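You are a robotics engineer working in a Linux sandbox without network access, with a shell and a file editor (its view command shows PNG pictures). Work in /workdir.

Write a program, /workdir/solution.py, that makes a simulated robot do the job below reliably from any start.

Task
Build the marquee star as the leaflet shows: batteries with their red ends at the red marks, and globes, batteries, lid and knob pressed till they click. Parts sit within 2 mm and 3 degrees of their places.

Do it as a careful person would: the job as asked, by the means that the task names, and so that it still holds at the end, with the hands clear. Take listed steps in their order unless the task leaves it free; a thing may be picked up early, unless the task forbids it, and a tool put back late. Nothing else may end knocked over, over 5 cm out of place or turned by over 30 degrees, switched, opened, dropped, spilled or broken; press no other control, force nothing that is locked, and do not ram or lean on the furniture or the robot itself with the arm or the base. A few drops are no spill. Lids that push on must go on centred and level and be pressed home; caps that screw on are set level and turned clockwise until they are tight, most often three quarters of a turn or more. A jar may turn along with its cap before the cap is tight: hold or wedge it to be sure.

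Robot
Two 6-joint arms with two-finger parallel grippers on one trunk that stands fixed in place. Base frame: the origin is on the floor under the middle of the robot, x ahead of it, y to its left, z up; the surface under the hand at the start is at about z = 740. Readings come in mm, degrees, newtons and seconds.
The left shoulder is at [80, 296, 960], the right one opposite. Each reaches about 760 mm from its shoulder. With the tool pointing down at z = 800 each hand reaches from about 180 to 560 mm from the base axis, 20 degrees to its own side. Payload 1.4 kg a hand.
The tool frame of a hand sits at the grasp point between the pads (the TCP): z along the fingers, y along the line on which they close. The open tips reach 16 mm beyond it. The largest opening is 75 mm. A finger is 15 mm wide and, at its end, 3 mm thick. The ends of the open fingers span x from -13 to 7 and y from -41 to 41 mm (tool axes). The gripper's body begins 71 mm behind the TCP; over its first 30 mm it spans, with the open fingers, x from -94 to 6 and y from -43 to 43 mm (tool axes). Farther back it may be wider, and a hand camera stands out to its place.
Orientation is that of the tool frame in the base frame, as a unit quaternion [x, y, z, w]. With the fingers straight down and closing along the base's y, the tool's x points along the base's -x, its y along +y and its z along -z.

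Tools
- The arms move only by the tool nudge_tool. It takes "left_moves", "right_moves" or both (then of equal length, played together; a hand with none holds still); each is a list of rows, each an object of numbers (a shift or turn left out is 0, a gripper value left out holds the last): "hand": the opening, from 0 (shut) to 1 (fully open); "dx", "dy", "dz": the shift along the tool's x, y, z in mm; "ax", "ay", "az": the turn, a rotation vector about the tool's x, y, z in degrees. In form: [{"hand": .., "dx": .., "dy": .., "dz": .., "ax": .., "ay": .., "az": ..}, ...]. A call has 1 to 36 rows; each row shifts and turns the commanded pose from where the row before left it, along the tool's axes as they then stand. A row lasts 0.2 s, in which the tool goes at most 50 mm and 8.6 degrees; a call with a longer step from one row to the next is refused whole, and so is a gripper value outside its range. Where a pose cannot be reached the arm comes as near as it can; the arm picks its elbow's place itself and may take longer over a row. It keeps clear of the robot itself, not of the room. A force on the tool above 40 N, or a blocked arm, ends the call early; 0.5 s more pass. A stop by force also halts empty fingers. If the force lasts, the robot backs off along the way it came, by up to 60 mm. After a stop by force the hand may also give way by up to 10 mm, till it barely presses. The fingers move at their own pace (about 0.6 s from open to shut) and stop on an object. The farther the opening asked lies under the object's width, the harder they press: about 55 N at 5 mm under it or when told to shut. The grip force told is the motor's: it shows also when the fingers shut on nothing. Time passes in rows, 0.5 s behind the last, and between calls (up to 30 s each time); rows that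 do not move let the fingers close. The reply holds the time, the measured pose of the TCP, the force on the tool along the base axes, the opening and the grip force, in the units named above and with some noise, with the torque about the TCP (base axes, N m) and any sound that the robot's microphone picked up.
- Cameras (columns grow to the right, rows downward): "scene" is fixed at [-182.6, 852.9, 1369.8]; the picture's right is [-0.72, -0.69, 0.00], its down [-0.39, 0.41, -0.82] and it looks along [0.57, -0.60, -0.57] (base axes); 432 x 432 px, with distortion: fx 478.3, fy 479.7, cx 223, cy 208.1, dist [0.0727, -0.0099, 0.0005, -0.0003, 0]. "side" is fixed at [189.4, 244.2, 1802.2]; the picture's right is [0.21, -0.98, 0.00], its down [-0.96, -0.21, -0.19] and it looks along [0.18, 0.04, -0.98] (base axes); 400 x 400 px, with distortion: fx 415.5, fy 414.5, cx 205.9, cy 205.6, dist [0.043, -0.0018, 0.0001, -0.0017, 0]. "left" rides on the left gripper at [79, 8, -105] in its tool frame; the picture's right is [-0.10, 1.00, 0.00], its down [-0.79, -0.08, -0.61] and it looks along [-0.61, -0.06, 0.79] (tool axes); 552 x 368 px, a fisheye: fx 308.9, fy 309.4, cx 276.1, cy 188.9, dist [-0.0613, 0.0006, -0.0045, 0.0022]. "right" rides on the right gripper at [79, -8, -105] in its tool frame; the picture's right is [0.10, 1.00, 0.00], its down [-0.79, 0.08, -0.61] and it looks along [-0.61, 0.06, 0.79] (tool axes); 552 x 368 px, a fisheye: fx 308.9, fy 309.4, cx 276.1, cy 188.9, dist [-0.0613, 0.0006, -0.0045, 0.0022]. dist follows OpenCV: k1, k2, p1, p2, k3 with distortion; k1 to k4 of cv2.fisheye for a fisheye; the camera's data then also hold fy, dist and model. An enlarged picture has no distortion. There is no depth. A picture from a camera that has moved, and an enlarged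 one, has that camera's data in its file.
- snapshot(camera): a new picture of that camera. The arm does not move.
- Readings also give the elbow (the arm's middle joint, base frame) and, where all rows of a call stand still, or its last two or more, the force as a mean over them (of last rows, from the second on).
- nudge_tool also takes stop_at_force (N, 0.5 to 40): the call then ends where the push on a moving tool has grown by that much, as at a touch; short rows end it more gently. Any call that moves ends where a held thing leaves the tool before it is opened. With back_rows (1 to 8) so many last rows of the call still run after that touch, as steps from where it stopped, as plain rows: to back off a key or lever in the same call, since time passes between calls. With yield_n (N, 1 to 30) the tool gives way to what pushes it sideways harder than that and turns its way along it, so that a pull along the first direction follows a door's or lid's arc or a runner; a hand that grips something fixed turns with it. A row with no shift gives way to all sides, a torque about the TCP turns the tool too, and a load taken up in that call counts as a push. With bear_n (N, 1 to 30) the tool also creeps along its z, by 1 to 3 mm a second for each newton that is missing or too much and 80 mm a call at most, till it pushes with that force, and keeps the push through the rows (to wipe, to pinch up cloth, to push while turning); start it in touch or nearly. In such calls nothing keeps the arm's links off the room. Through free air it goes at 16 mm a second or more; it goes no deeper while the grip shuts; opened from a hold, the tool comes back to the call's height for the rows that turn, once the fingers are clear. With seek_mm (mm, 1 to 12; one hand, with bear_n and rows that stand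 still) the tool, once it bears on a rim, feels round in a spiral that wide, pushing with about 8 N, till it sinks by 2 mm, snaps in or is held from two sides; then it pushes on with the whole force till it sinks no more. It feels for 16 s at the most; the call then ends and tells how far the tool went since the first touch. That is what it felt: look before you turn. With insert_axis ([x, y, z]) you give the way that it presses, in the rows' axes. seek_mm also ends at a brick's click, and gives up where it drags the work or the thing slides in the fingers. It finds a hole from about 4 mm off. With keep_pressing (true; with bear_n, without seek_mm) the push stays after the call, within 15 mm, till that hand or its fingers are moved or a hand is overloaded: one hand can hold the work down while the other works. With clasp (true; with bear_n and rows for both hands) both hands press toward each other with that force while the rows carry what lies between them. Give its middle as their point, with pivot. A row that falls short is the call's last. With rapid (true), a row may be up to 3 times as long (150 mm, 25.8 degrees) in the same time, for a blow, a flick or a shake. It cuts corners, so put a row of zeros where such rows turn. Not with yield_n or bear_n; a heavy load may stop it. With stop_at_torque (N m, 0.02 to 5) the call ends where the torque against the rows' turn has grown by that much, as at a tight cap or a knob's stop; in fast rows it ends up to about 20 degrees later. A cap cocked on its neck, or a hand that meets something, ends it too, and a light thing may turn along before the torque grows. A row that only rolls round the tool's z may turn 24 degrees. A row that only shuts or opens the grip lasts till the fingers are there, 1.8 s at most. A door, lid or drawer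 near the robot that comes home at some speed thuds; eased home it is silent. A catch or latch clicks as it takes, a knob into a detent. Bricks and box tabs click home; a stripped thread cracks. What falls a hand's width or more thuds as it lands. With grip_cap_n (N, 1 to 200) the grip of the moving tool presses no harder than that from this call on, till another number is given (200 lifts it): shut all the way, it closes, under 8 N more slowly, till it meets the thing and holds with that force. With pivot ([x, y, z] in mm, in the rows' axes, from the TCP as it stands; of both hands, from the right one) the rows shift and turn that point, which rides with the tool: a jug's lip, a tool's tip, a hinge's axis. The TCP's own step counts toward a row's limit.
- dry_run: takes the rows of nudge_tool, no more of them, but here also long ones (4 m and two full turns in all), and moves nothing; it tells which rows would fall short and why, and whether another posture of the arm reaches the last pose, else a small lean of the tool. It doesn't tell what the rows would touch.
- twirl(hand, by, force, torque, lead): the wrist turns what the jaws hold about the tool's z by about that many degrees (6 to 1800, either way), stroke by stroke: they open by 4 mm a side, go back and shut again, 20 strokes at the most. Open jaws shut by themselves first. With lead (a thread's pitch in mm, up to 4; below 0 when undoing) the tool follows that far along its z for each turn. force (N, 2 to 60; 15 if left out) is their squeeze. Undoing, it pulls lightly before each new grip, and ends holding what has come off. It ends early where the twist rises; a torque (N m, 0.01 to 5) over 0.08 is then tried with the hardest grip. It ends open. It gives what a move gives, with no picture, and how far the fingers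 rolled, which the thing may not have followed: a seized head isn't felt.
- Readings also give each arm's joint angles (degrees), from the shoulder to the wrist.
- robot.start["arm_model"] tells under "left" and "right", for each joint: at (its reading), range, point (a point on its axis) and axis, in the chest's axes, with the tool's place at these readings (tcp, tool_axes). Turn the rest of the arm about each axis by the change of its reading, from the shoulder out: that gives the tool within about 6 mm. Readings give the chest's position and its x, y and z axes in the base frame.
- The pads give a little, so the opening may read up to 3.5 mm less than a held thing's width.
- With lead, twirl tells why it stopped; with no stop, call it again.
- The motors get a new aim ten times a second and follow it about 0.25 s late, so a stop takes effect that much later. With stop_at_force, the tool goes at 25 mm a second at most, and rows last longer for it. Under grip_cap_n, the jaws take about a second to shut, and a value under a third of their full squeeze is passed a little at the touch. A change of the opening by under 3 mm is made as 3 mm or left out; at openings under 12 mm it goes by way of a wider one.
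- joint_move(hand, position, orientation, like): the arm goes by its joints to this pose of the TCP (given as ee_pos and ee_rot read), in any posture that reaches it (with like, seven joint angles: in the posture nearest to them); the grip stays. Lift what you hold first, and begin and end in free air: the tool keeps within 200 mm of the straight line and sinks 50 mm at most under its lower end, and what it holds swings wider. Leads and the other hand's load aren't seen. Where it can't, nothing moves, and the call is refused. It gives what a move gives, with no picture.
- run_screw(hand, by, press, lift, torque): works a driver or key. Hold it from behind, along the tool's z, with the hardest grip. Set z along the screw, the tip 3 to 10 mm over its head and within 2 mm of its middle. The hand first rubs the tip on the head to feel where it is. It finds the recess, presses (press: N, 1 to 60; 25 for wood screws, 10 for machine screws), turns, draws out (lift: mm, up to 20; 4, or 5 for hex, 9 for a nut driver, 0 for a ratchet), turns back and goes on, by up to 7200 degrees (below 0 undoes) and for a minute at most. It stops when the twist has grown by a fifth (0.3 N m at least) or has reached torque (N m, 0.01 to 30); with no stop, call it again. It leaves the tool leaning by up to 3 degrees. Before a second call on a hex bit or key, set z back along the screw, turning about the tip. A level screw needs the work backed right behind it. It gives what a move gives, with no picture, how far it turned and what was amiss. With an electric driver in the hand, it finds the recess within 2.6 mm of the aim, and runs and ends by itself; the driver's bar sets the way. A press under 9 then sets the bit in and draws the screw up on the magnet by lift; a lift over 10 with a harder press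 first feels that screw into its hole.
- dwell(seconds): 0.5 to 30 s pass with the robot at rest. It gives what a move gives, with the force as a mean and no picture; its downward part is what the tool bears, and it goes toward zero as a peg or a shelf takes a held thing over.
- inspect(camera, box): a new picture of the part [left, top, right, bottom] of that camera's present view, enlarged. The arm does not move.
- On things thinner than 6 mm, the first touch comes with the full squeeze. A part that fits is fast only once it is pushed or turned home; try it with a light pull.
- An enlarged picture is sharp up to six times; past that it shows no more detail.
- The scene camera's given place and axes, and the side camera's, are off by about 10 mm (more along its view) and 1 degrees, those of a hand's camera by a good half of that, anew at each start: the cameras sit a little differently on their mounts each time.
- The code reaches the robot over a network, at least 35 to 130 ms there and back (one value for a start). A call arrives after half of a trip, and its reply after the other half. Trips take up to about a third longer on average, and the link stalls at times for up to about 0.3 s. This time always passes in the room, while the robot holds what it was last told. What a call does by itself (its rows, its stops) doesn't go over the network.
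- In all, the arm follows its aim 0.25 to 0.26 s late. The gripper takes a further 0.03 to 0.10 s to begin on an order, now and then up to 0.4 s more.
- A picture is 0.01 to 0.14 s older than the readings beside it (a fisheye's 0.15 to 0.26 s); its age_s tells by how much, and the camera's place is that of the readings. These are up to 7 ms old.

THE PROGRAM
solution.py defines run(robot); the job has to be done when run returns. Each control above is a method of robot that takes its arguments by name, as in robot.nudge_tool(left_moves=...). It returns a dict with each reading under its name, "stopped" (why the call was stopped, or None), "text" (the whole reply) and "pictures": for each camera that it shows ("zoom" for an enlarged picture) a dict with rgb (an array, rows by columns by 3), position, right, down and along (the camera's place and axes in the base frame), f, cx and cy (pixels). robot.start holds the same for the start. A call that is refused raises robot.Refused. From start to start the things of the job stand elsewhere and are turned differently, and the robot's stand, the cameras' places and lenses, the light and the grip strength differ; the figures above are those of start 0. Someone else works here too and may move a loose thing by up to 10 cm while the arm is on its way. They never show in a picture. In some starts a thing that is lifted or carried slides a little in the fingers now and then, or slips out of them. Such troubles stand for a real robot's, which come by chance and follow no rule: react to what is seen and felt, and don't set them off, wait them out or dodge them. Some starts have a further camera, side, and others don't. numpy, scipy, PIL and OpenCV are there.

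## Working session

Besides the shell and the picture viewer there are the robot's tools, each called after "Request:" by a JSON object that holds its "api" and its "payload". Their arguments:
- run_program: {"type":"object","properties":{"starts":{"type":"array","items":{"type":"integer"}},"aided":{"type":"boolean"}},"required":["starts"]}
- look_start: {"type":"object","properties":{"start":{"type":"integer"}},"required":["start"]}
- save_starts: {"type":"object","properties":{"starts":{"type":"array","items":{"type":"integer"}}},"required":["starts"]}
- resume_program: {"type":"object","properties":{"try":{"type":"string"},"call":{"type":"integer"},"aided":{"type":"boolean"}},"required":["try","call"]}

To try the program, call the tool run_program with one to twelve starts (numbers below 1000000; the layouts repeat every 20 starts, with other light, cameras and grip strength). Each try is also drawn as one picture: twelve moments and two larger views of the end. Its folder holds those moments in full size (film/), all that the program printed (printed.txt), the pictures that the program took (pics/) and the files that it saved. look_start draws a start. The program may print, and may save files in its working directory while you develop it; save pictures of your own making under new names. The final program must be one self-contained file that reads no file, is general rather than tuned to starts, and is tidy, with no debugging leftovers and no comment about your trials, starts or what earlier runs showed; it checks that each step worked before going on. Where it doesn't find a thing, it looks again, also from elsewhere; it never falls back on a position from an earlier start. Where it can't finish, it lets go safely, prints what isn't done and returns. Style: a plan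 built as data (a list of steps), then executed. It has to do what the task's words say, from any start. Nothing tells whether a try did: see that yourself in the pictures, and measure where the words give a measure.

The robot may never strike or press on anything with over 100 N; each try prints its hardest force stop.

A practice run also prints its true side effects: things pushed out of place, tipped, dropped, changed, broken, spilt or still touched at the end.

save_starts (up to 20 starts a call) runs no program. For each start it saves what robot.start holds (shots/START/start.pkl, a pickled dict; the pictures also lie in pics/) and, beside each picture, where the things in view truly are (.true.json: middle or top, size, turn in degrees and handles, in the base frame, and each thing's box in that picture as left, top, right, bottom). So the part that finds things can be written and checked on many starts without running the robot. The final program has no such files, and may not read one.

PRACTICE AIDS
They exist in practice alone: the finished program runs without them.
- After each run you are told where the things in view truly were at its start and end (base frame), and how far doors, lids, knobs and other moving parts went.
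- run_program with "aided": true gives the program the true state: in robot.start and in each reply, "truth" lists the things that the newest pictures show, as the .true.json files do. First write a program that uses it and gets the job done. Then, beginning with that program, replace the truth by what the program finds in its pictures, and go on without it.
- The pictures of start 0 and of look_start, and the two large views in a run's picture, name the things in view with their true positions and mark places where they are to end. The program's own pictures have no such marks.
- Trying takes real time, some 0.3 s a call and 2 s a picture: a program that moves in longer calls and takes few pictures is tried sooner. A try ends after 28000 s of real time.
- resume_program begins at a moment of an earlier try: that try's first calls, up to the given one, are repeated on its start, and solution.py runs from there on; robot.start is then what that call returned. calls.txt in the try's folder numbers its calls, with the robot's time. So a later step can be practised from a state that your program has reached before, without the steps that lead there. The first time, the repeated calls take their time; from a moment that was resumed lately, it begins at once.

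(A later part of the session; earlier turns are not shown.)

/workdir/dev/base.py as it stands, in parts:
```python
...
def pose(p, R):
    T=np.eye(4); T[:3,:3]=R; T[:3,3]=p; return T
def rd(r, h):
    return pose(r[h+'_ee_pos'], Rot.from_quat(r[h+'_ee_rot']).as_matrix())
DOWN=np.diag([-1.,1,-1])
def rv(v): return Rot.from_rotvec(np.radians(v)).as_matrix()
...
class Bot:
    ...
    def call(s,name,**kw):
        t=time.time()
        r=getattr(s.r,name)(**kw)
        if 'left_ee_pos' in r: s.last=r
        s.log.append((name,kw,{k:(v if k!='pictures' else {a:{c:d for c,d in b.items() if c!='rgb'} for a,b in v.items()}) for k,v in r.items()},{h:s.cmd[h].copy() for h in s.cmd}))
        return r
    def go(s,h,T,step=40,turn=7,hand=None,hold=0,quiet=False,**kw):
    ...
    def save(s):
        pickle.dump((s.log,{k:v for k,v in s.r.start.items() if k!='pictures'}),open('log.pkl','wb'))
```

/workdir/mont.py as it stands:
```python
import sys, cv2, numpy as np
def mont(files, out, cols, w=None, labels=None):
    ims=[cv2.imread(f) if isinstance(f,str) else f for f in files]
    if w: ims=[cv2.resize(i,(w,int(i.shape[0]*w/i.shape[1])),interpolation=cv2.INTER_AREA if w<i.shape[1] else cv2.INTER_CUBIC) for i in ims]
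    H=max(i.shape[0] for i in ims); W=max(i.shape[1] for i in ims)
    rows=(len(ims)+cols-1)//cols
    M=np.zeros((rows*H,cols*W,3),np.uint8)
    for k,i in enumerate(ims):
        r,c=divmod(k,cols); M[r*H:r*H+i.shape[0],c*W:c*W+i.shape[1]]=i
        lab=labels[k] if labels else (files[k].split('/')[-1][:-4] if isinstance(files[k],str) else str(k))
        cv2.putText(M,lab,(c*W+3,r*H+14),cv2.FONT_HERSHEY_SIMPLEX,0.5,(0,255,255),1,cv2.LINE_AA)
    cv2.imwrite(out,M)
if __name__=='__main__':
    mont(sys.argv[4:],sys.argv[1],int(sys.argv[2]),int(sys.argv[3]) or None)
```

View /workdir/v/a.png

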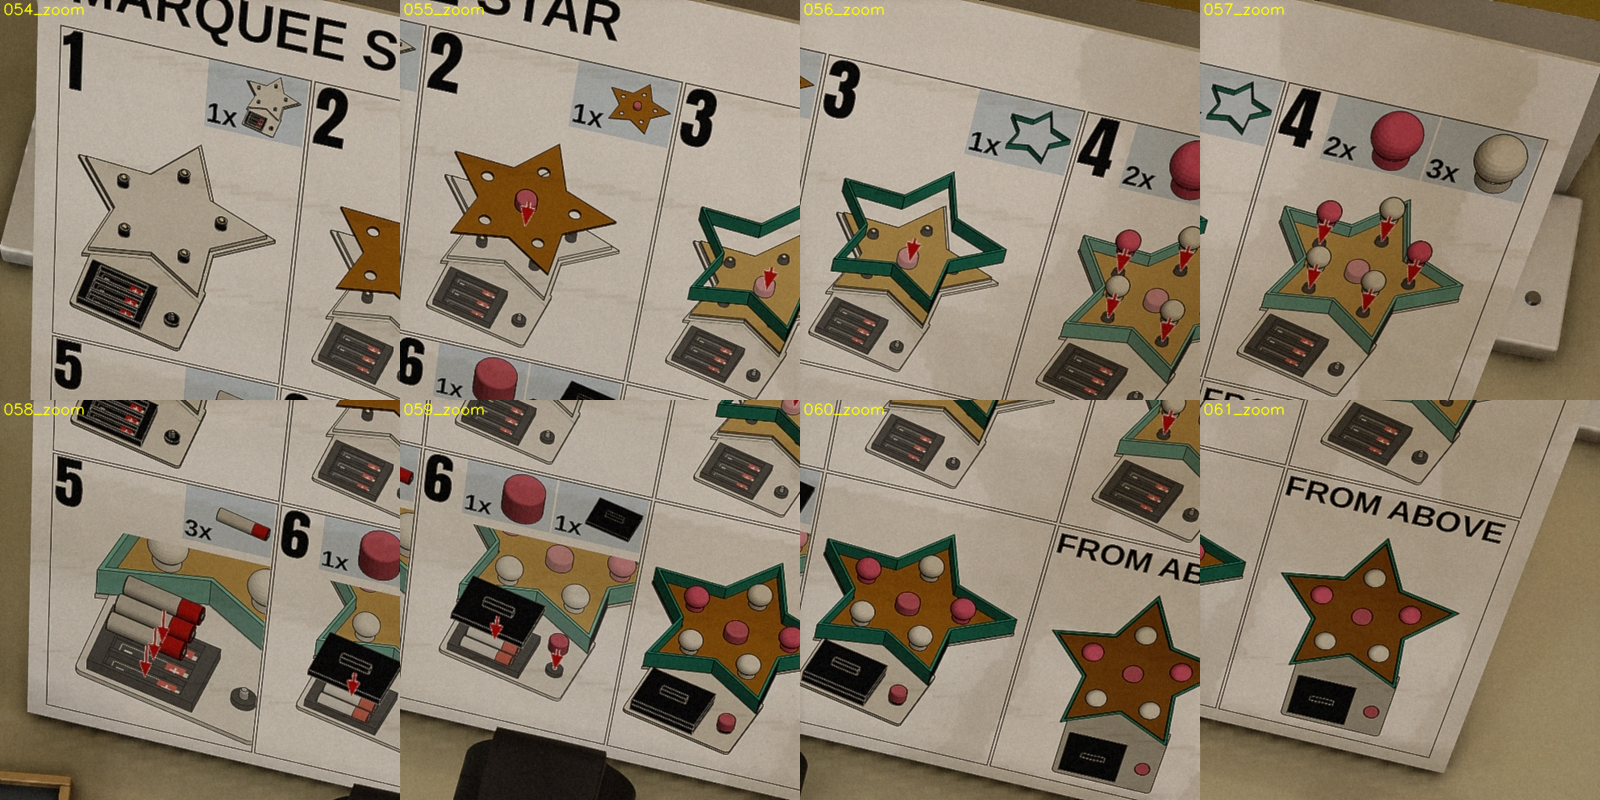

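```bash
cd /workdir; cat > t.py <<'EOF'
import pickle, numpy as np
from scipy.spatial.transform import Rotation as Rot
np.set_printoptions(precision=2,suppress=True,linewidth=200)
for s in (0,1,5,8):
  d=pickle.load(open(f'shots/{s}/start.pkl','rb'))
  for h in ('left','right'):
    m=d['arm_model'][h]
    P=np.array(m['point']);A=np.array(m['axis']);at=np.array(m['at']);tcp=np.array(m['tcp']);Rt=np.array(m['tool_axes']).T
    q=np.array([0,0,0,90,90,90,0.])
    T=np.eye(4); out=[]
    for i in range(7):
        out.append((T[:3,:3]@P[i]+T[:3,3],T[:3,:3]@A[i]))
        if i==2: continue
        a=A[i]/np.linalg.norm(A[i]); R=Rot.from_rotvec(a*np.radians(q[i]-at[i])).as_matrix()
        M=np.eye(4);M[:3,:3]=R;M[:3,3]=P[i]-R@P[i];T=T@M
    print(s,h,np.array([o[0] for o in out]).ravel(),T[:3,:3]@tcp+T[:3,3])
    if s==0: print(np.array([o[1] for o in out]).ravel(),(T[:3,:3]@Rt).ravel())
  for c in ('left','right'):
    p=d['pictures'][c]; R=Rot.from_quat(d[c+'_ee_rot']).as_matrix()
    print(c,R.T@(p['position']-d[c+'_ee_pos']),R.T@p['right']*100,R.T@p['down']*100,R.T@p['along']*100,{k:v for k,v in p.items() if k not in('rgb','position','right','down','along')})
EOF
python3 t.py
```

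```text
0 left [ 60.   300.   -40.9   80.03 300.01   0.    80.03 300.01   0.    80.05 299.95 263.96 325.   300.   324.04 364.46 300.03 249.99 325.02 300.   214.74] [280.95 299.97  83.73]
[ 0.  0. -1. -0.  1.  0.  0.  0.  0. -0.  1.  0. -0.  1.  0.  1.  0.  0. -0.  0.  1.] [-1. -0.  0. -0.  1. -0. -0. -0. -1.]
0 right [  60.   -300.    -40.9    80.01 -299.92    0.     80.01 -299.92    0.     79.95 -300.    264.02  324.99 -299.9   324.04  364.48 -299.94  250.04  325.01 -300.    214.74] [ 281.01 -300.02   83.67]
[ 0.  0.  1. -0.  1.  0.  0.  0.  0. -0.  1.  0. -0.  1.  0. -1. -0.  0. -0. -0. -1.] [-1. -0. -0. -0.  1. -0.  0. -0. -1.]
left [  78.82    8.61 -103.87] [-9.89 99.5  -0.07] [-78.75  -7.86 -61.14] [-60.85  -5.99  79.13] {'f': 308.9, 'cx': 276.1, 'cy': 188.9, 'fy': 309.4, 'dist': array([-0.06,  0.  , -0.  ,  0.  ]), 'model': 'fisheye', 'age_s': 0.217}
right [  79.2    -7.99 -105.26] [ 9.49 99.55 -0.14] [-78.81   7.43 -61.1 ] [-60.82   5.91  79.16] {'f': 308.9, 'cx': 276.1, 'cy': 188.9, 'fy': 309.4, 'dist': array([-0.06,  0.  , -0.  ,  0.  ]), 'model': 'fisheye', 'age_s': 0.231}
1 left [ 60.   300.   -40.9   80.01 300.04   0.    80.01 300.04   0.    79.98 299.99 263.98 325.   300.02 324.04 364.5  300.08 249.98 324.97 299.97 214.74] [281.03 299.96  83.72]
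1 right [  60.   -300.    -40.9    80.   -299.99    0.     80.   -299.99    0.     80.01 -299.93  264.    325.03 -299.98  323.92  364.46 -300.04  249.98  325.05 -299.99  214.71] [ 281.03 -299.98   83.7 ]
left [  78.53    7.75 -104.17] [-9.74 99.53  0.01] [-78.78  -7.69 -61.1 ] [-60.82  -5.97  79.16] {'f': 308.9, 'cx': 276.1, 'cy': 188.9, 'fy': 309.4, 'dist': array([-0.06,  0.  , -0.  ,  0.  ]), 'model': 'fisheye', 'age_s': 0.203}
right [  79.58   -8.13 -105.17] [ 9.74 99.53 -0.13] [-78.75   7.63 -61.16] [-60.87   6.06  79.12] {'f': 308.9, 'cx': 276.1, 'cy': 188.9, 'fy': 309.4, 'dist': array([-0.06,  0.  , -0.  ,  0.  ]), 'model': 'fisheye', 'age_s': 0.157}
5 left [ 60.   300.   -40.9   79.98 299.98  -0.    79.98 299.98  -0.    79.97 299.95 263.99 325.   300.01 323.99 364.57 299.98 249.98 325.01 300.03 214.69] [281.05 300.02  83.7 ]
5 right [  60.   -300.    -40.9    79.99 -299.98    0.     79.99 -299.98    0.     80.04 -299.96  264.    324.99 -299.99  323.98  364.56 -299.96  250.06  325.01 -299.94  214.68] [ 281.03 -300.01   83.72]
left [  79.29    8.52 -103.99] [-9.83 99.51  0.24] [-78.78  -7.63 -61.12] [-60.8   -6.2   79.15] {'f': 308.9, 'cx': 276.1, 'cy': 188.9, 'fy': 309.4, 'dist': array([-0.06,  0.  , -0.  ,  0.  ]), 'model': 'fisheye', 'age_s': 0.26}
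right [  79.15   -7.81 -104.9 ] [ 9.57 99.54  0.01] [-78.77   7.58 -61.15] [-60.86   5.84  79.12] {'f': 308.9, 'cx': 276.1, 'cy': 188.9, 'fy': 309.4, 'dist': array([-0.06,  0.  , -0.  ,  0.  ]), 'model': 'fisheye', 'age_s': 0.194}
8 left [ 60.   300.   -40.9   79.97 299.96   0.    79.97 299.96   0.    80.   299.94 263.98 325.04 299.98 324.03 364.48 300.01 250.   325.   299.97 214.73] [281.01 300.02  83.73]
8 right [  60.   -300.    -40.9    79.95 -299.97    0.     79.95 -299.97    0.     80.03 -299.95  263.97  325.   -299.96  324.04  364.52 -300.01  250.    325.03 -300.01  214.73] [ 280.95 -299.99   83.69]
left [  78.29    8.32 -103.81] [-9.74 99.53  0.18] [-78.78  -7.6  -61.12] [-60.81  -6.08  79.16] {'f': 308.9, 'cx': 276.1, 'cy': 188.9, 'fy': 309.4, 'dist': array([-0.06,  0.  , -0.  ,  0.  ]), 'model': 'fisheye', 'age_s': 0.209}
right [  79.32   -8.21 -104.95] [ 9.82 99.52 -0.03] [-78.79   7.75 -61.09] [-60.8    6.01  79.16] {'f': 308.9, 'cx': 276.1, 'cy': 188.9, 'fy': 309.4, 'dist': array([-0.06,  0.  , -0.  ,  0.  ]), 'model': 'fisheye', 'age_s': 0.208}
```

```bash
cd /workdir; cat >> dev/base.py <<'EOF'
def rx(a): return rv([a,0,0])
def ry(a): return rv([0,a,0])
def rz(a): return rv([0,0,a])
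SIDE={'left':-1.0,'right':1.0}
LIM=np.array([[-148,173],[-88,118],[2,175],[-88,88],[2,178],[-118,118]],float)
L2=np.hypot(245,60); A2=np.degrees(np.arctan2(245,60))
def fk(h,q):
    s=SIDE[h]; R=rz(s*q[0]); p=np.array([60,-300*s,960.])+R@[20,0,0]
    R=R@ry(q[1]); p=p+R@[0,0,264]
    R=R@ry(q[2]-90); p=p+R@[245,0,60]
    R=R@ry(q[3]-90); p=p+R@[0,0,-74]
    R=R@rx(-s*(q[4]-90))@rz(-s*q[5])@DOWN
    return pose(p+R@[44,0,166.3],R)
def ik(h,T):
    s=SIDE[h]; R=T[:3,:3]; W=T[:3,3]-R@[44,0,166.3]-[60,-300*s,960]
    yaw=np.degrees(np.arctan2(W[1],W[0])); M=rz(-yaw)@R@DOWN
    pitch,roll,spin=Rot.from_matrix(M).as_euler('YXZ',degrees=True)
    u=np.hypot(W[0],W[1])-20+74*np.sin(np.radians(pitch)); v=W[2]+74*np.cos(np.radians(pitch))
    d=np.hypot(u,v); c=(d*d-264**2-L2**2)/(2*264*L2)
    if abs(c)>=1: return None
    e=np.arccos(c); q2=np.degrees(np.arctan2(u,v)-np.arctan2(L2*np.sin(e),264+L2*c))
    q3=np.degrees(e)+90-A2
    return np.array([s*yaw,q2,q3,pitch+180-q2-q3,90-s*roll,-s*spin])
def joints(r,h): return np.array(r[h+'_joint angles'])[[0,1,3,4,5,6]]
def ok(h,T,m=3):
    q=ik(h,T); return q is not None and (q>LIM[:,0]+m).all() and (q<LIM[:,1]-m).all()
def fish(pic,P):
    X=(np.atleast_2d(P)-pic['position'])@np.array([pic['right'],pic['down'],pic['along']]).T
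    r=np.hypot(X[:,0],X[:,1])+1e-9; t=np.arctan2(r,X[:,2]); k=pic['dist']
    td=t*(1+k[0]*t**2+k[1]*t**4+k[2]*t**6+k[3]*t**8)
    return np.c_[pic['f']*td*X[:,0]/r+pic['cx'],pic['fy']*td*X[:,1]/r+pic['cy']]
def cam_now(b,h):
    p=b.r.start['pictures'][h]; T0=rd(b.r.start,h); T=rd(b.last,h); D=T@np.linalg.inv(T0)
    return dict(p,position=D[:3,:3]@p['position']+D[:3,3],**{k:D[:3,:3]@p[k] for k in('right','down','along')})
def zoom(b,h,P,rad):
    c=cam_now(b,h); u=fish(c,P)[0]; r=max(46,rad*309/np.linalg.norm(np.array(P)-c['position']))
    box=[int(max(0,u[0]-r)),int(max(0,u[1]-r)),int(min(552,u[0]+r)),int(min(368,u[1]+r))]
    try: return b.call('inspect',camera=h,box=box)
    except b.r.Refused as e: print('refused',box,e)
EOF
cat > dev/e2.py <<'EOF'
def run(robot):
    b=Bot(robot)
    for h in ('left','right'): print(ik(h,b.cmd[h]),joints(robot.start,h))
    def at(h,p,R=DOWN,**k):
        T=pose(p,R); print(ik(h,T)); 
        if ok(h,T,1): b.go(h,T,**k); return True
    at('left',[345,305,830]); zoom(b,'left',[345,315,755],55); zoom(b,'left',[345,250,755],20)
    at('left',[345,315,795]); zoom(b,'left',[345,315,755],50)
    at('left',[345,250,790]); zoom(b,'left',[345,250,755],15)
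    at('left',[345,250,830])
    at('left',[350,315,830],rz(80)@DOWN); zoom(b,'left',[345,315,755],50)
    at('left',[350,315,830],rz(-80)@DOWN); zoom(b,'left',[345,315,755],50)
    at('left',[440,290,830]); zoom(b,'left',[430,290,755],50)
    at('left',[430,320,790]); zoom(b,'left',[430,318,755],15)
    at('left',[430,320,850])
    at('left',[400,560,880]); zoom(b,'left',[444,577,770],110)
    at('left',[400,560,830]); zoom(b,'left',[420,577,770],50)
    at('left',[350,450,950])
    at('right',[350,-42,820],rz(40)@DOWN); zoom(b,'right',[356,-42,755],50); zoom(b,'right',[408,-34,755],20)
    at('right',[410,-20,800],rz(40)@DOWN); zoom(b,'right',[408,-34,755],15); zoom(b,'right',[454,-2,758],20)
    at('right',[333,72,800],rz(20)@DOWN); zoom(b,'right',[333,72,760],40)
    at('right',[333,72,800],rz(100)@DOWN); zoom(b,'right',[333,72,760],40)
    at('right',[333,72,900],rz(40)@DOWN)
    b.save()
EOF
cat dev/base.py dev/e2.py > solution.py
```

```text
(no output)
```

Request:
{"api": "run_program", "payload": {"starts": [0]}}

```text
start 0: the program ran to its end; ended at 31 s after 32 calls; force stops 0; side effects: none; picture: runs/004_start0/film.png
truly, at the start (base frame, mm): star backboard middle [445.0, 291.0, 751.0], turned -96.0 degrees; glitter liner middle [444.0, 577.0, 775.0], turned -83.0 degrees; star rim middle [445.0, 577.0, 759.0], turned -83.0 degrees; white globe middle [502.0, 121.0, 758.0], turned 145.0 degrees; pink globe middle [514.0, 41.0, 758.0], turned -167.0 degrees; white globe middle [557.0, -65.0, 758.0], turned -52.0 degrees; white globe middle [472.0, 50.0, 761.0], turned -89.0 degrees; pink globe middle [454.0, -2.0, 758.0], turned 62.0 degrees; battery middle [333.0, 72.0, 760.0], turned -89.0 degrees; battery middle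 [377.0, 73.0, 760.0], turned -89.0 degrees; battery middle [421.0, 74.0, 760.0], turned -89.0 degrees; battery lid middle [356.0, -42.0, 755.0], turned -89.0 degrees; dimmer knob middle [408.0, -34.0, 754.0], turned -69.0 degrees; globe tray middle [433.0, 14.0, 749.0], turned -89.0 degrees; star tray middle [439.0, 577.0, 753.0], turned -83.0 degrees; marquee leaflet middle [713.0, 282.0, 873.0], turned -92.0 degrees
truly, at the end (base frame, mm): star backboard middle [445.0, 291.0, 751.0], turned -96.0 degrees; glitter liner middle [444.0, 577.0, 775.0], turned -83.0 degrees; star rim middle [445.0, 577.0, 759.0], turned -83.0 degrees; white globe middle [502.0, 121.0, 758.0], turned 145.0 degrees; pink globe middle [514.0, 41.0, 758.0], turned -167.0 degrees; white globe middle [557.0, -65.0, 758.0], turned -52.0 degrees; white globe middle [472.0, 50.0, 761.0], turned -89.0 degrees; pink globe middle [454.0, -2.0, 758.0], turned 62.0 degrees; battery middle [333.0, 72.0, 760.0], turned -89.0 degrees; battery middle [377.0, 73.0, 760.0], turned -89.0 degrees; battery middle [421.0, 74.0, 760.0], turned -89.0 degrees; battery lid middle [356.0, -42.0, 755.0], turned -89.0 degrees; dimmer knob middle [408.0, -34.0, 754.0], turned -69.0 degrees; globe tray middle [433.0, 14.0, 749.0], turned -89.0 degrees; star tray middle [439.0, 577.0, 753.0], turned -83.0 degrees; marquee leaflet middle [713.0, 282.0, 873.0], turned -92.0 degrees
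0.87  21.39 114.87  43.74  90.    -0.87]
1 left t 1.4 cmd [345. 305. 830.] err [0.8 1.2 5.1] rot [ 0.   -0.8   0.11] F [-0.4, -1.1, 0.3] w 74.9 None []
[ -2.61  26.04 117.64  36.31  90.    -2.61]
4 left t 2.4 cmd [345. 315. 795.] err [0.6 1.1 1.5] rot [ 0.   -0.57  0.11] F [-0.5, -0.4, 0.0] w 74.9 None []
[  8.64  27.35 117.02  35.63  90.     8.64]
6 left t 3.4 cmd [345. 250. 790.] err [-2.3  1.5 -0.2] rot [-0.34 -0.23 -0.23] F [-0.4, 0.7, -0.5] w 74.9 None []
[  8.64  22.09 113.85  44.06  90.     8.64]
8 left t 4.3 cmd [345. 250. 830.] err [-3.4  2.5 -5.6] rot [-0.23  0.57 -0.11] F [-0.3, 0.1, -1.2] w 74.9 None []
[-11.09  16.58 121.64  41.78  90.    68.91]
9 left t 7.4 cmd [350. 315. 830.] err [ 1.1 -0.2 -1.3] rot [-0.06  0.25 -0.39] F [4.4, -0.3, -1.2] w 74.9 None []
[  5.44  15.77 122.74  41.49  90.   -74.56]
11 left t 12.8 cmd [350. 315. 830.] err [-0.6  0.1 -1.7] rot [-0.01  0.16  0.39] F [2.1, 0.1, -0.6] w 74.9 None []
[ 1.35 39.9  85.31 54.79 90.    1.35]
13 left t 15.8 cmd [440. 290. 830.] err [-0.2 -0.1  2.1] rot [-0.11 -0.34 -0.46] F [-3.7, -0.2, 1.0] w 74.9 None []
[-2.77 41.86 91.96 46.18 90.   -2.77]
15 left t 16.9 cmd [430. 320. 790.] err [ 4.  -2.8  5.5] rot [ 0.11 -0.69  0.  ] F [-1.2, -1.4, 0.5] w 74.9 None []
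[-2.77 36.26 86.61 57.13 90.   -2.77]
17 left t 18.2 cmd [430. 320. 850.] err [-0.4 -1.2 -4. ] rot [0.   0.57 0.11] F [3.1, 0.5, -1.4] w 74.9 None []
[-34.1   46.77  61.67  71.57  90.   -34.1 ]
18 left t 20.2 cmd [400. 560. 880.] err [-0.5 -3.2  2.1] rot [ 0.69 -0.23  0.23] F [-4.6, -3.8, -0.4] w 74.9 None []
[-34.1   49.06  69.1   61.85  90.   -34.1 ]
20 left t 21.3 cmd [400. 560. 830.] err [2.6 0.9 5.4] rot [ 0.8  -0.34  0.34] F [1.1, 1.4, 0.6] w 74.9 None []
[-24.18  20.96  86.5   72.55  90.   -24.18]
22 left t 23.0 cmd [350. 450. 950.] err [ 2.4  3.4 -2.8] rot [ 0.23  0.11 -0.11] F [2.7, 2.2, 0.3] w 74.9 None []
[41.49 42.47 83.28 54.25 90.    1.49]
23 right t 24.8 cmd [350. -42. 820.] err [-3.2 -1.3  4.2] rot [-0.29  0.14 -0.38] F [-2.8, -2.9, 0.6] w 74.9 None []
[38.78 58.97 57.57 63.46 90.   -1.22]
26 right t 25.9 cmd [410. -20. 800.] err [0.5 2.4 4.1] rot [ 0.2  -0.54 -0.12] F [-5.0, -3.8, -0.2] w 74.9 None []
[50.92 61.01 53.64 65.35 90.   30.92]
29 right t 27.3 cmd [333.  72. 800.] err [ 0.4 -1.3  2.2] rot [ 0.49 -0.15  0.17] F [-4.7, -6.1, 0.9] w 74.9 None []
[ 57.43  59.17  57.19  63.65  90.   -42.57]
31 right t 30.4 cmd [333.  72. 800.] err [-0.2 -2.9 -6.3] rot [-0.54  0.6  -0.59] F [2.0, 2.8, -1.0] w 74.9 None []
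None
```

```bash
cd /workdir; d=$(ls -d runs/* | tail -1); ls $d/pics/*zoom.png; python3 mont.py v/a.png 3 0 $(ls $d/pics/*zoom.png | head -9);python3 mont.py v/b.png 3 0 $(ls $d/pics/*zoom.png | tail -n +10)
```

```text
runs/004_start0/pics/002_zoom.png
runs/004_start0/pics/003_zoom.png
runs/004_start0/pics/005_zoom.png
runs/004_start0/pics/007_zoom.png
runs/004_start0/pics/011_zoom.png
runs/004_start0/pics/014_zoom.png
runs/004_start0/pics/016_zoom.png
runs/004_start0/pics/018_zoom.png
runs/004_start0/pics/022_zoom.png
runs/004_start0/pics/024_zoom.png
runs/004_start0/pics/028_zoom.png
runs/004_start0/pics/029_zoom.png
runs/004_start0/pics/031_zoom.png
runs/004_start0/pics/032_zoom.png
runs/004_start0/pics/034_zoom.png
runs/004_start0/pics/037_zoom.png
```

View /workdir/v/a.png

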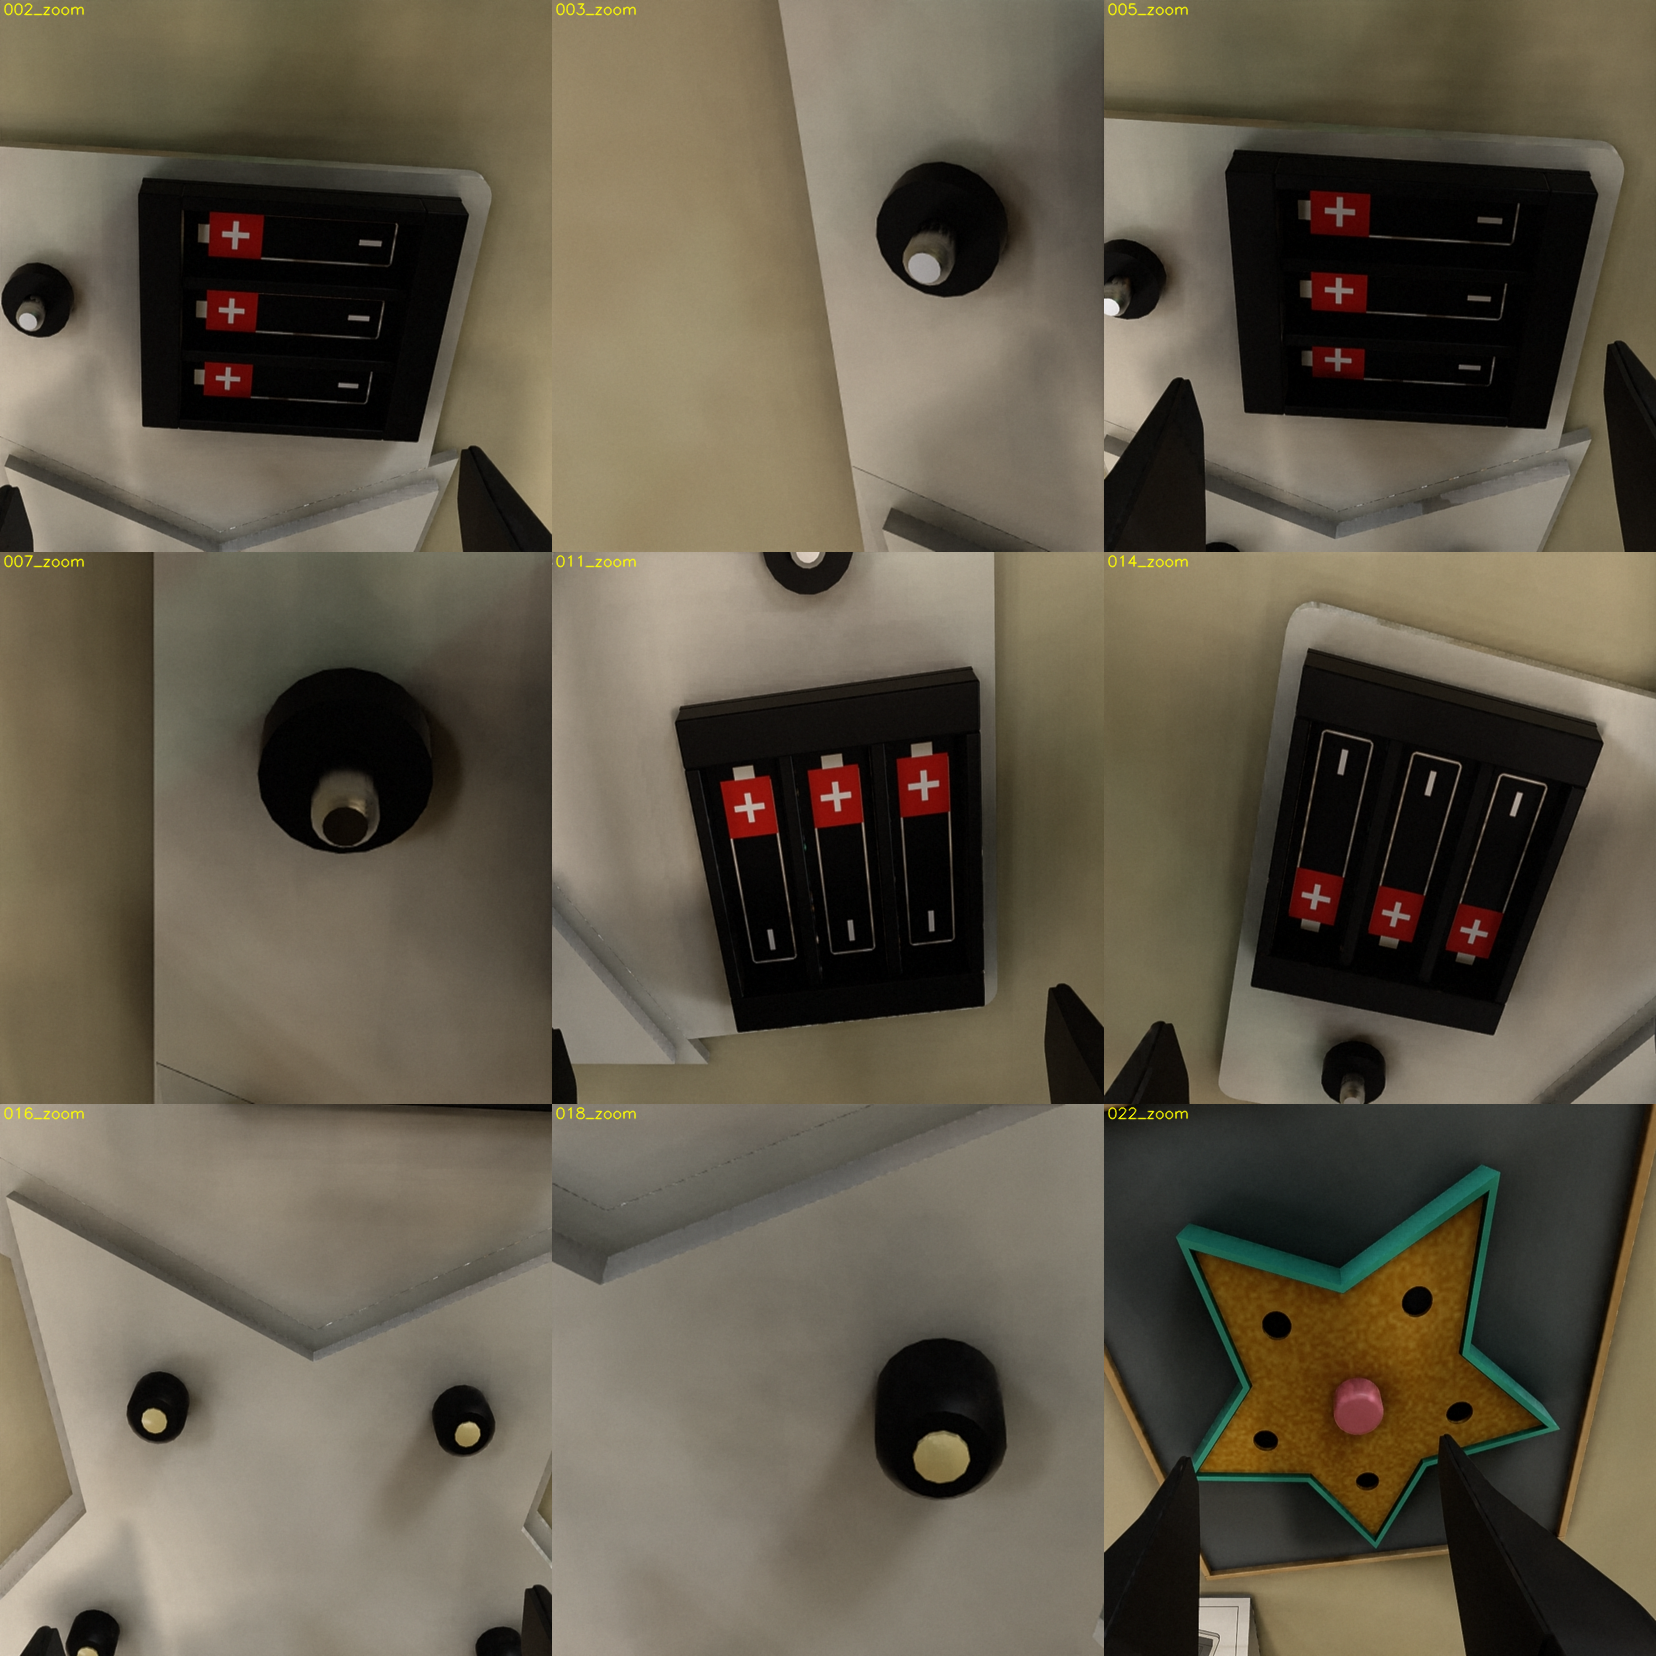

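View /workdir/v/b.png

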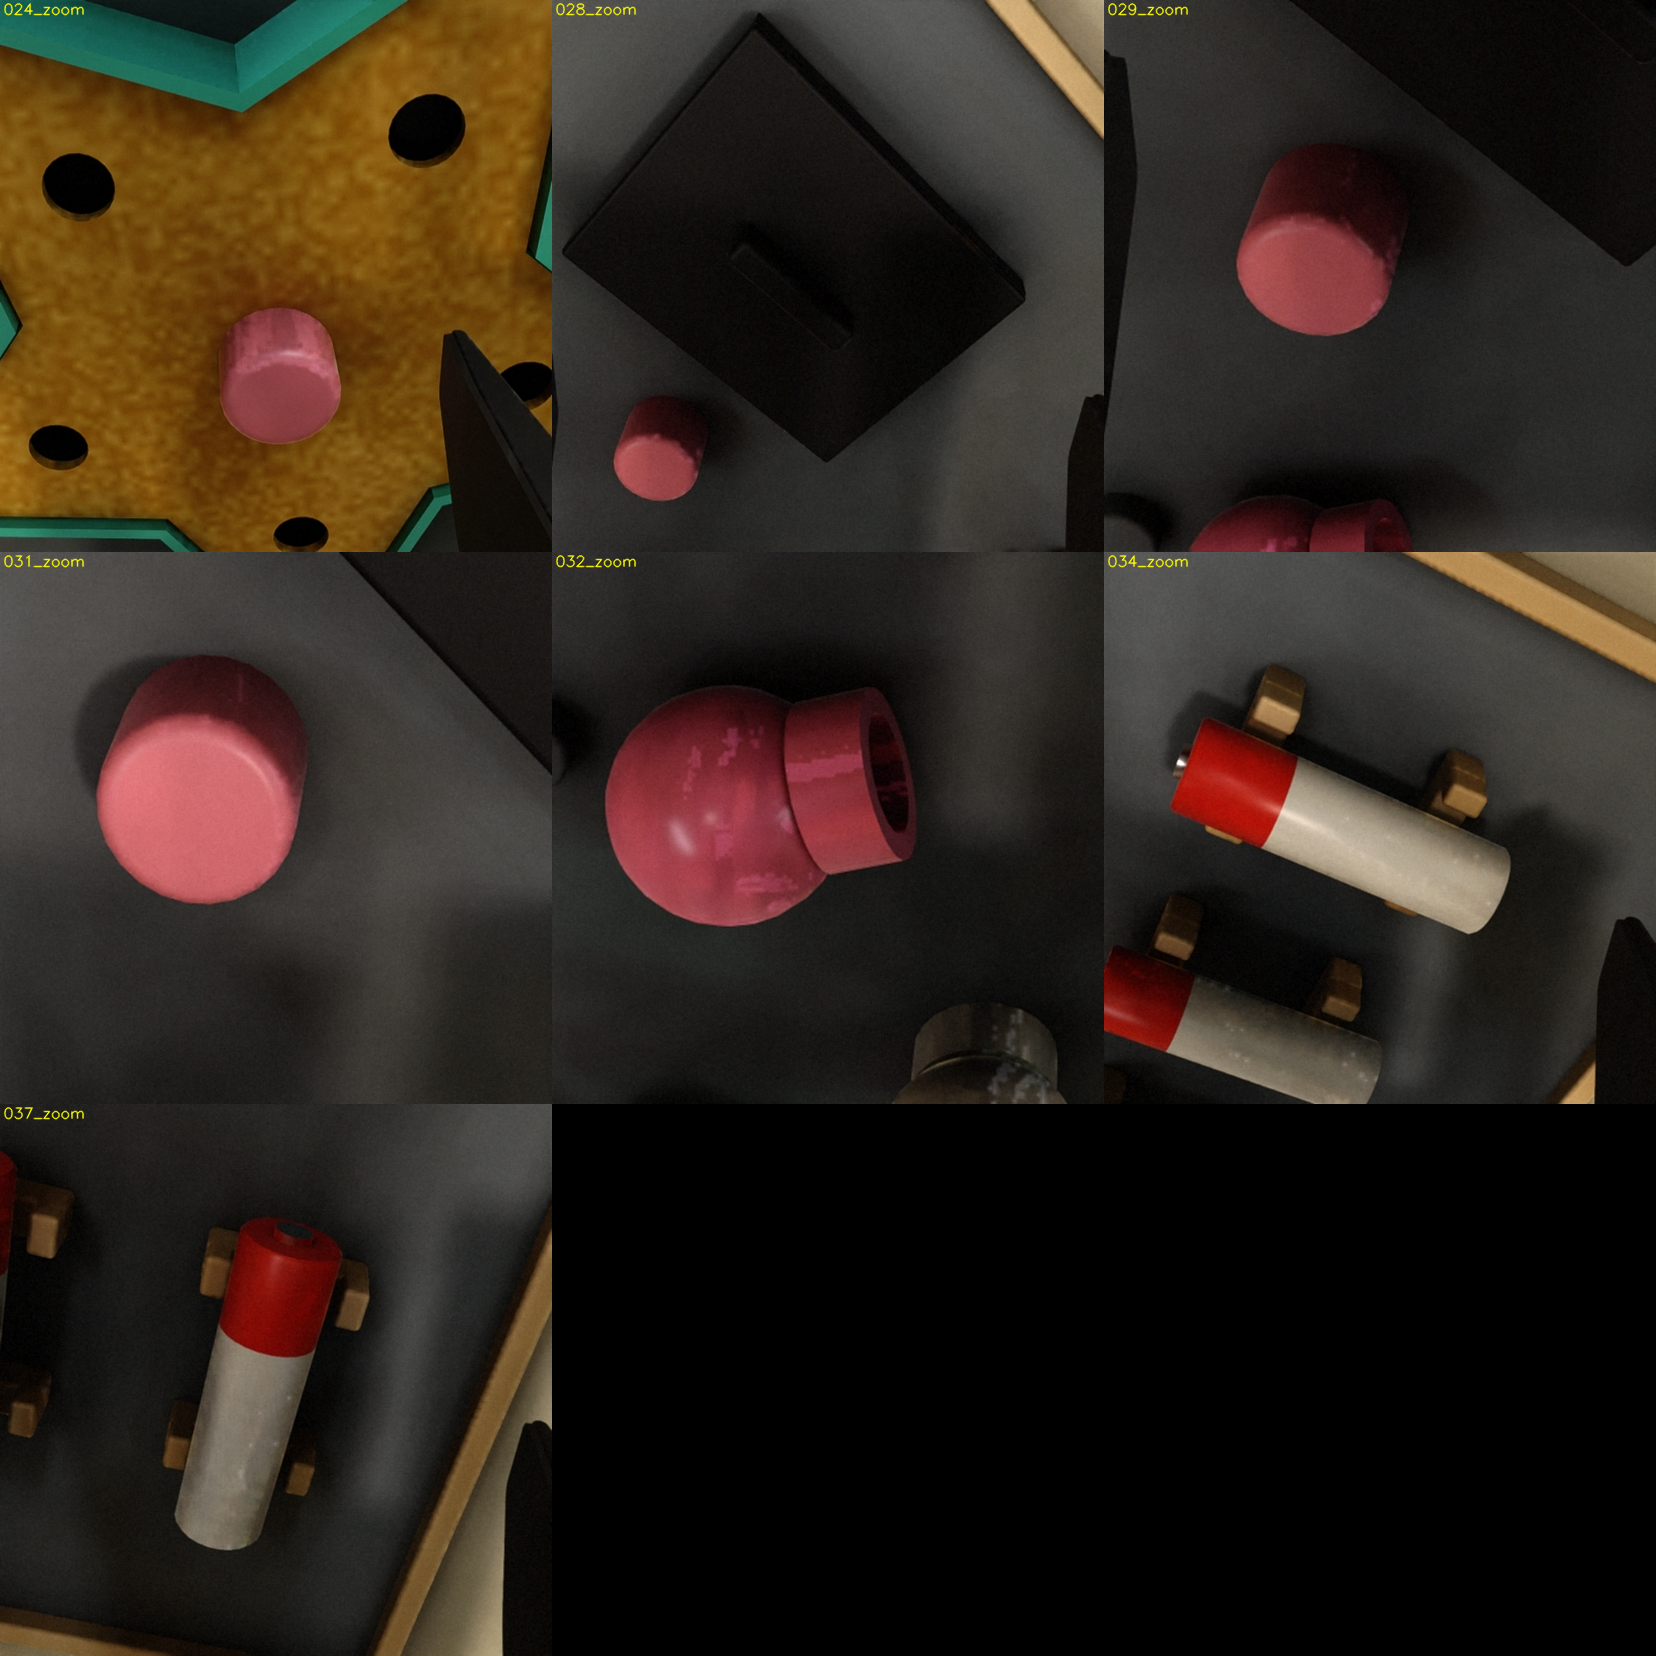

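```bash
cd /workdir; cat >> dev/base.py <<'EOF'
def pinbox(pic,P,rad):
    X=(np.array(P)-pic['position'])@np.array([pic['right'],pic['down'],pic['along']]).T
    u=pic['f']*X[:2]/X[2]+[pic['cx'],pic['cy']]; r=max(34,rad*pic['f']/X[2])
    return [int(u[0]-r),int(u[1]-r),int(u[0]+r),int(u[1]+r)]
import builtins
_out=open('out.txt','w')
def print(*a): builtins.print(*a,file=_out,flush=True)
EOF
cat > dev/e3.py <<'EOF'
def run(robot):
    b=Bot(robot); t0=time.time()
    def at(h,p,R=DOWN,**k):
        T=pose(p,R); print(ik(h,T),time.time()-t0); 
        if ok(h,T,1): b.go(h,T,**k); return True
    S=robot.start['pictures']['side']
    def shot(P,rad): b.call('inspect',camera='side',box=pinbox(S,P,rad)); print('pic',time.time()-t0)
    for h in ('left','right'):
        b.call('inspect',camera=h,box=[150,100,410,300])
    at('right',[250,-250,950])
    F=ry(-90)@DOWN
    at('left',[520,290,950],ry(-45)@DOWN)
    at('left',[560,290,1000],F)
    shot([520,290,1000],60); shot([480,290,1000],150)
    at('left',[560,290,1000],F,hand=0.0,hold=4)
    shot([520,290,1000],60)
    at('left',[560,290,1000],F@rz(90),hand=0.3)
    shot([520,290,1000],60); shot([480,290,1000],150)
    at('left',[560,290,1000],F)
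    # close view of the left fingers by the right camera
    at('left',[450,100,900],rz(-45)@ry(-45)@DOWN)
    at('left',[380,0,900],rz(-60)@ry(-80)@DOWN@rz(90))
    at('right',[370,-40,950],rz(30)@DOWN)
    zoom(b,'right',[375,10,900],50); b.call('snapshot',camera='right')
    at('left',[380,0,900],rz(-60)@ry(-80)@DOWN@rz(0))
    zoom(b,'right',[375,10,900],50)
    print('end',time.time()-t0)
    b.save()
EOF
cat > t.py <<'EOF'
exec(open('dev/base.py').read().split('import builtins')[0])
F=ry(-90)@DOWN
for h,p,R in [('left',[520,290,950],ry(-45)@DOWN),('left',[560,290,1000],F),('left',[560,290,1000],F@rz(90)),('left',[450,100,900],rz(-45)@ry(-45)@DOWN),('left',[380,0,900],rz(-60)@ry(-80)@DOWN@rz(90)),('right',[370,-40,950],rz(30)@DOWN),('left',[380,0,900],rz(-60)@ry(-80)@DOWN)]:
    print(ik(h,pose(p,R)),ok(h,pose(p,R)))
EOF
python3 t.py
```

```text
[  1.53  12.7  106.35  15.96  91.08   1.08] True
[  1.72  12.47 134.83 -57.3   91.72   0.  ] True
[  9.19  21.68 136.57 -68.25  99.19 -90.  ] True
[ 22.89  13.48 117.09   6.62  74.57 -16.03] True
[ 42.01  29.33 153.67 -82.49  72.3  -93.23] True
[39.01 42.48 53.17 84.35 90.    9.01] True
[ 34.26  18.53 147.8  -65.26  64.68  -4.79] True
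```

```bash
cd /workdir; sed -i 's/\[370,-40,950\]/[360,-60,960]/' dev/e3.py; cat dev/base.py dev/e3.py > solution.py
```

```text
(no output)
```

Request:
{"api": "run_program", "payload": {"starts": [0]}}

```text
start 0: the program ran to its end; ended at 27 s after 20 calls; force stops 0; side effects: none; picture: runs/005_start0/film.png
truly, at the start (base frame, mm): star backboard middle [445.0, 291.0, 751.0], turned -96.0 degrees; glitter liner middle [444.0, 577.0, 775.0], turned -83.0 degrees; star rim middle [445.0, 577.0, 759.0], turned -83.0 degrees; white globe middle [502.0, 121.0, 758.0], turned 145.0 degrees; pink globe middle [514.0, 41.0, 758.0], turned -167.0 degrees; white globe middle [557.0, -65.0, 758.0], turned -52.0 degrees; white globe middle [472.0, 50.0, 761.0], turned -89.0 degrees; pink globe middle [454.0, -2.0, 758.0], turned 62.0 degrees; battery middle [333.0, 72.0, 760.0], turned -89.0 degrees; battery middle [377.0, 73.0, 760.0], turned -89.0 degrees; battery middle [421.0, 74.0, 760.0], turned -89.0 degrees; battery lid middle [356.0, -42.0, 755.0], turned -89.0 degrees; dimmer knob middle [408.0, -34.0, 754.0], turned -69.0 degrees; globe tray middle [433.0, 14.0, 749.0], turned -89.0 degrees; star tray middle [439.0, 577.0, 753.0], turned -83.0 degrees; marquee leaflet middle [713.0, 282.0, 873.0], turned -92.0 degrees
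truly, at the end (base frame, mm): star backboard middle [445.0, 291.0, 751.0], turned -96.0 degrees; glitter liner middle [444.0, 577.0, 775.0], turned -83.0 degrees; star rim middle [445.0, 577.0, 759.0], turned -83.0 degrees; white globe middle [502.0, 121.0, 758.0], turned 145.0 degrees; pink globe middle [514.0, 41.0, 758.0], turned -167.0 degrees; white globe middle [557.0, -65.0, 758.0], turned -52.0 degrees; white globe middle [472.0, 50.0, 761.0], turned -89.0 degrees; pink globe middle [454.0, -2.0, 758.0], turned 62.0 degrees; battery middle [333.0, 72.0, 760.0], turned -89.0 degrees; battery middle [377.0, 73.0, 760.0], turned -89.0 degrees; battery middle [421.0, 74.0, 760.0], turned -89.0 degrees; battery lid middle [356.0, -42.0, 755.0], turned -89.0 degrees; dimmer knob middle [408.0, -34.0, 754.0], turned -69.0 degrees; globe tray middle [433.0, 14.0, 749.0], turned -89.0 degrees; marquee leaflet middle [713.0, 282.0, 873.0], turned -92.0 degrees; folded teal t-shirt middle [630.0, -355.0, 771.0], turned -89.0 degrees
```

```bash
cd /workdir; d=$(ls -d runs/* | tail -1); cat $d/out.txt;  python3 mont.py v/a.png 4 0 $(ls $d/pics/*.png | grep -v 000_)
```

```text
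[ 12.06  -6.73 117.75  68.98  90.    12.06] 3.181478500366211
3 right t 2.0 cmd [ 250. -250.  950.] err [ 1.2  1.1 -0.1] rot [-0.57  0.23 -0.23] F [1.3, 1.6, 0.7] w 74.9 None []
[  1.53  12.7  106.35  15.96  91.08   1.08] 4.745257377624512
4 left t 4.0 cmd [520. 290. 950.] err [ 1.5 -4.1  3.9] rot [-0.04 -0.54  0.11] F [-1.7, -1.0, 1.4] w 74.9 None []
[  1.72  12.47 134.83 -57.3   91.72   0.  ] 7.412469148635864
5 left t 6.0 cmd [ 560.  290. 1000.] err [-2.1 -1.6  2. ] rot [-0.08 -0.   -0.08] F [-0.2, -0.3, 1.8] w 74.9 None []
pic 11.36640477180481
pic 12.093482971191406
[  1.72  12.47 134.83 -57.3   91.72   0.  ] 12.093997478485107
8 left t 8.3 cmd [ 560.  290. 1000.] err [-1.9 -1.4  2.9] rot [-0.08 -0.4  -0.24] F [0.3, -0.2, 0.3] w 0.0 None []
pic 14.966432332992554
[  9.19  21.68 136.57 -68.25  99.19 -90.  ] 14.96696949005127
10 left t 11.7 cmd [ 560.  290. 1000.] err [1.1 1.2 3.2] rot [-0.63 -0.17  0.17] F [0.5, 0.3, 0.6] w 22.0 None []
pic 20.13053798675537
pic 20.791225910186768
[  1.72  12.47 134.83 -57.3   91.72   0.  ] 20.791758060455322
13 left t 15.1 cmd [ 560.  290. 1000.] err [-1.  -1.2 -6.4] rot [0.32 0.81 0.32] F [0.0, 0.0, -2.0] w 22.0 None []
[ 22.89  13.48 117.09   6.62  74.57 -16.03] 24.758747816085815
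14 left t 17.4 cmd [450. 100. 900.] err [-1.   5.5 -0.9] rot [ 0.04 -0.28  0.41] F [-3.3, 1.0, -0.1] w 22.0 None []
[ 42.01  29.33 153.67 -82.49  72.3  -93.23] 27.68435573577881
15 left t 21.0 cmd [380.   0. 900.] err [0.4 0.6 0.9] rot [-0.36  0.12  0.56] F [0.9, 1.0, 2.3] w 22.0 None []
[37.77 36.51 60.85 82.64 90.    7.77] 32.66314148902893
16 right t 23.0 cmd [360. -60. 960.] err [ 1.5 -3.5  0.6] rot [ 0.25 -0.05 -0.82] F [-3.9, -4.1, -2.2] w 74.9 None []
[ 34.26  18.53 147.8  -65.26  64.68  -4.79] 38.945024251937866
19 left t 26.5 cmd [380.   0. 900.] err [-0.5 -0.3 -2.1] rot [0.44 0.05 0.01] F [0.0, 0.7, -1.1] w 22.0 None []
end 43.70796751976013
```

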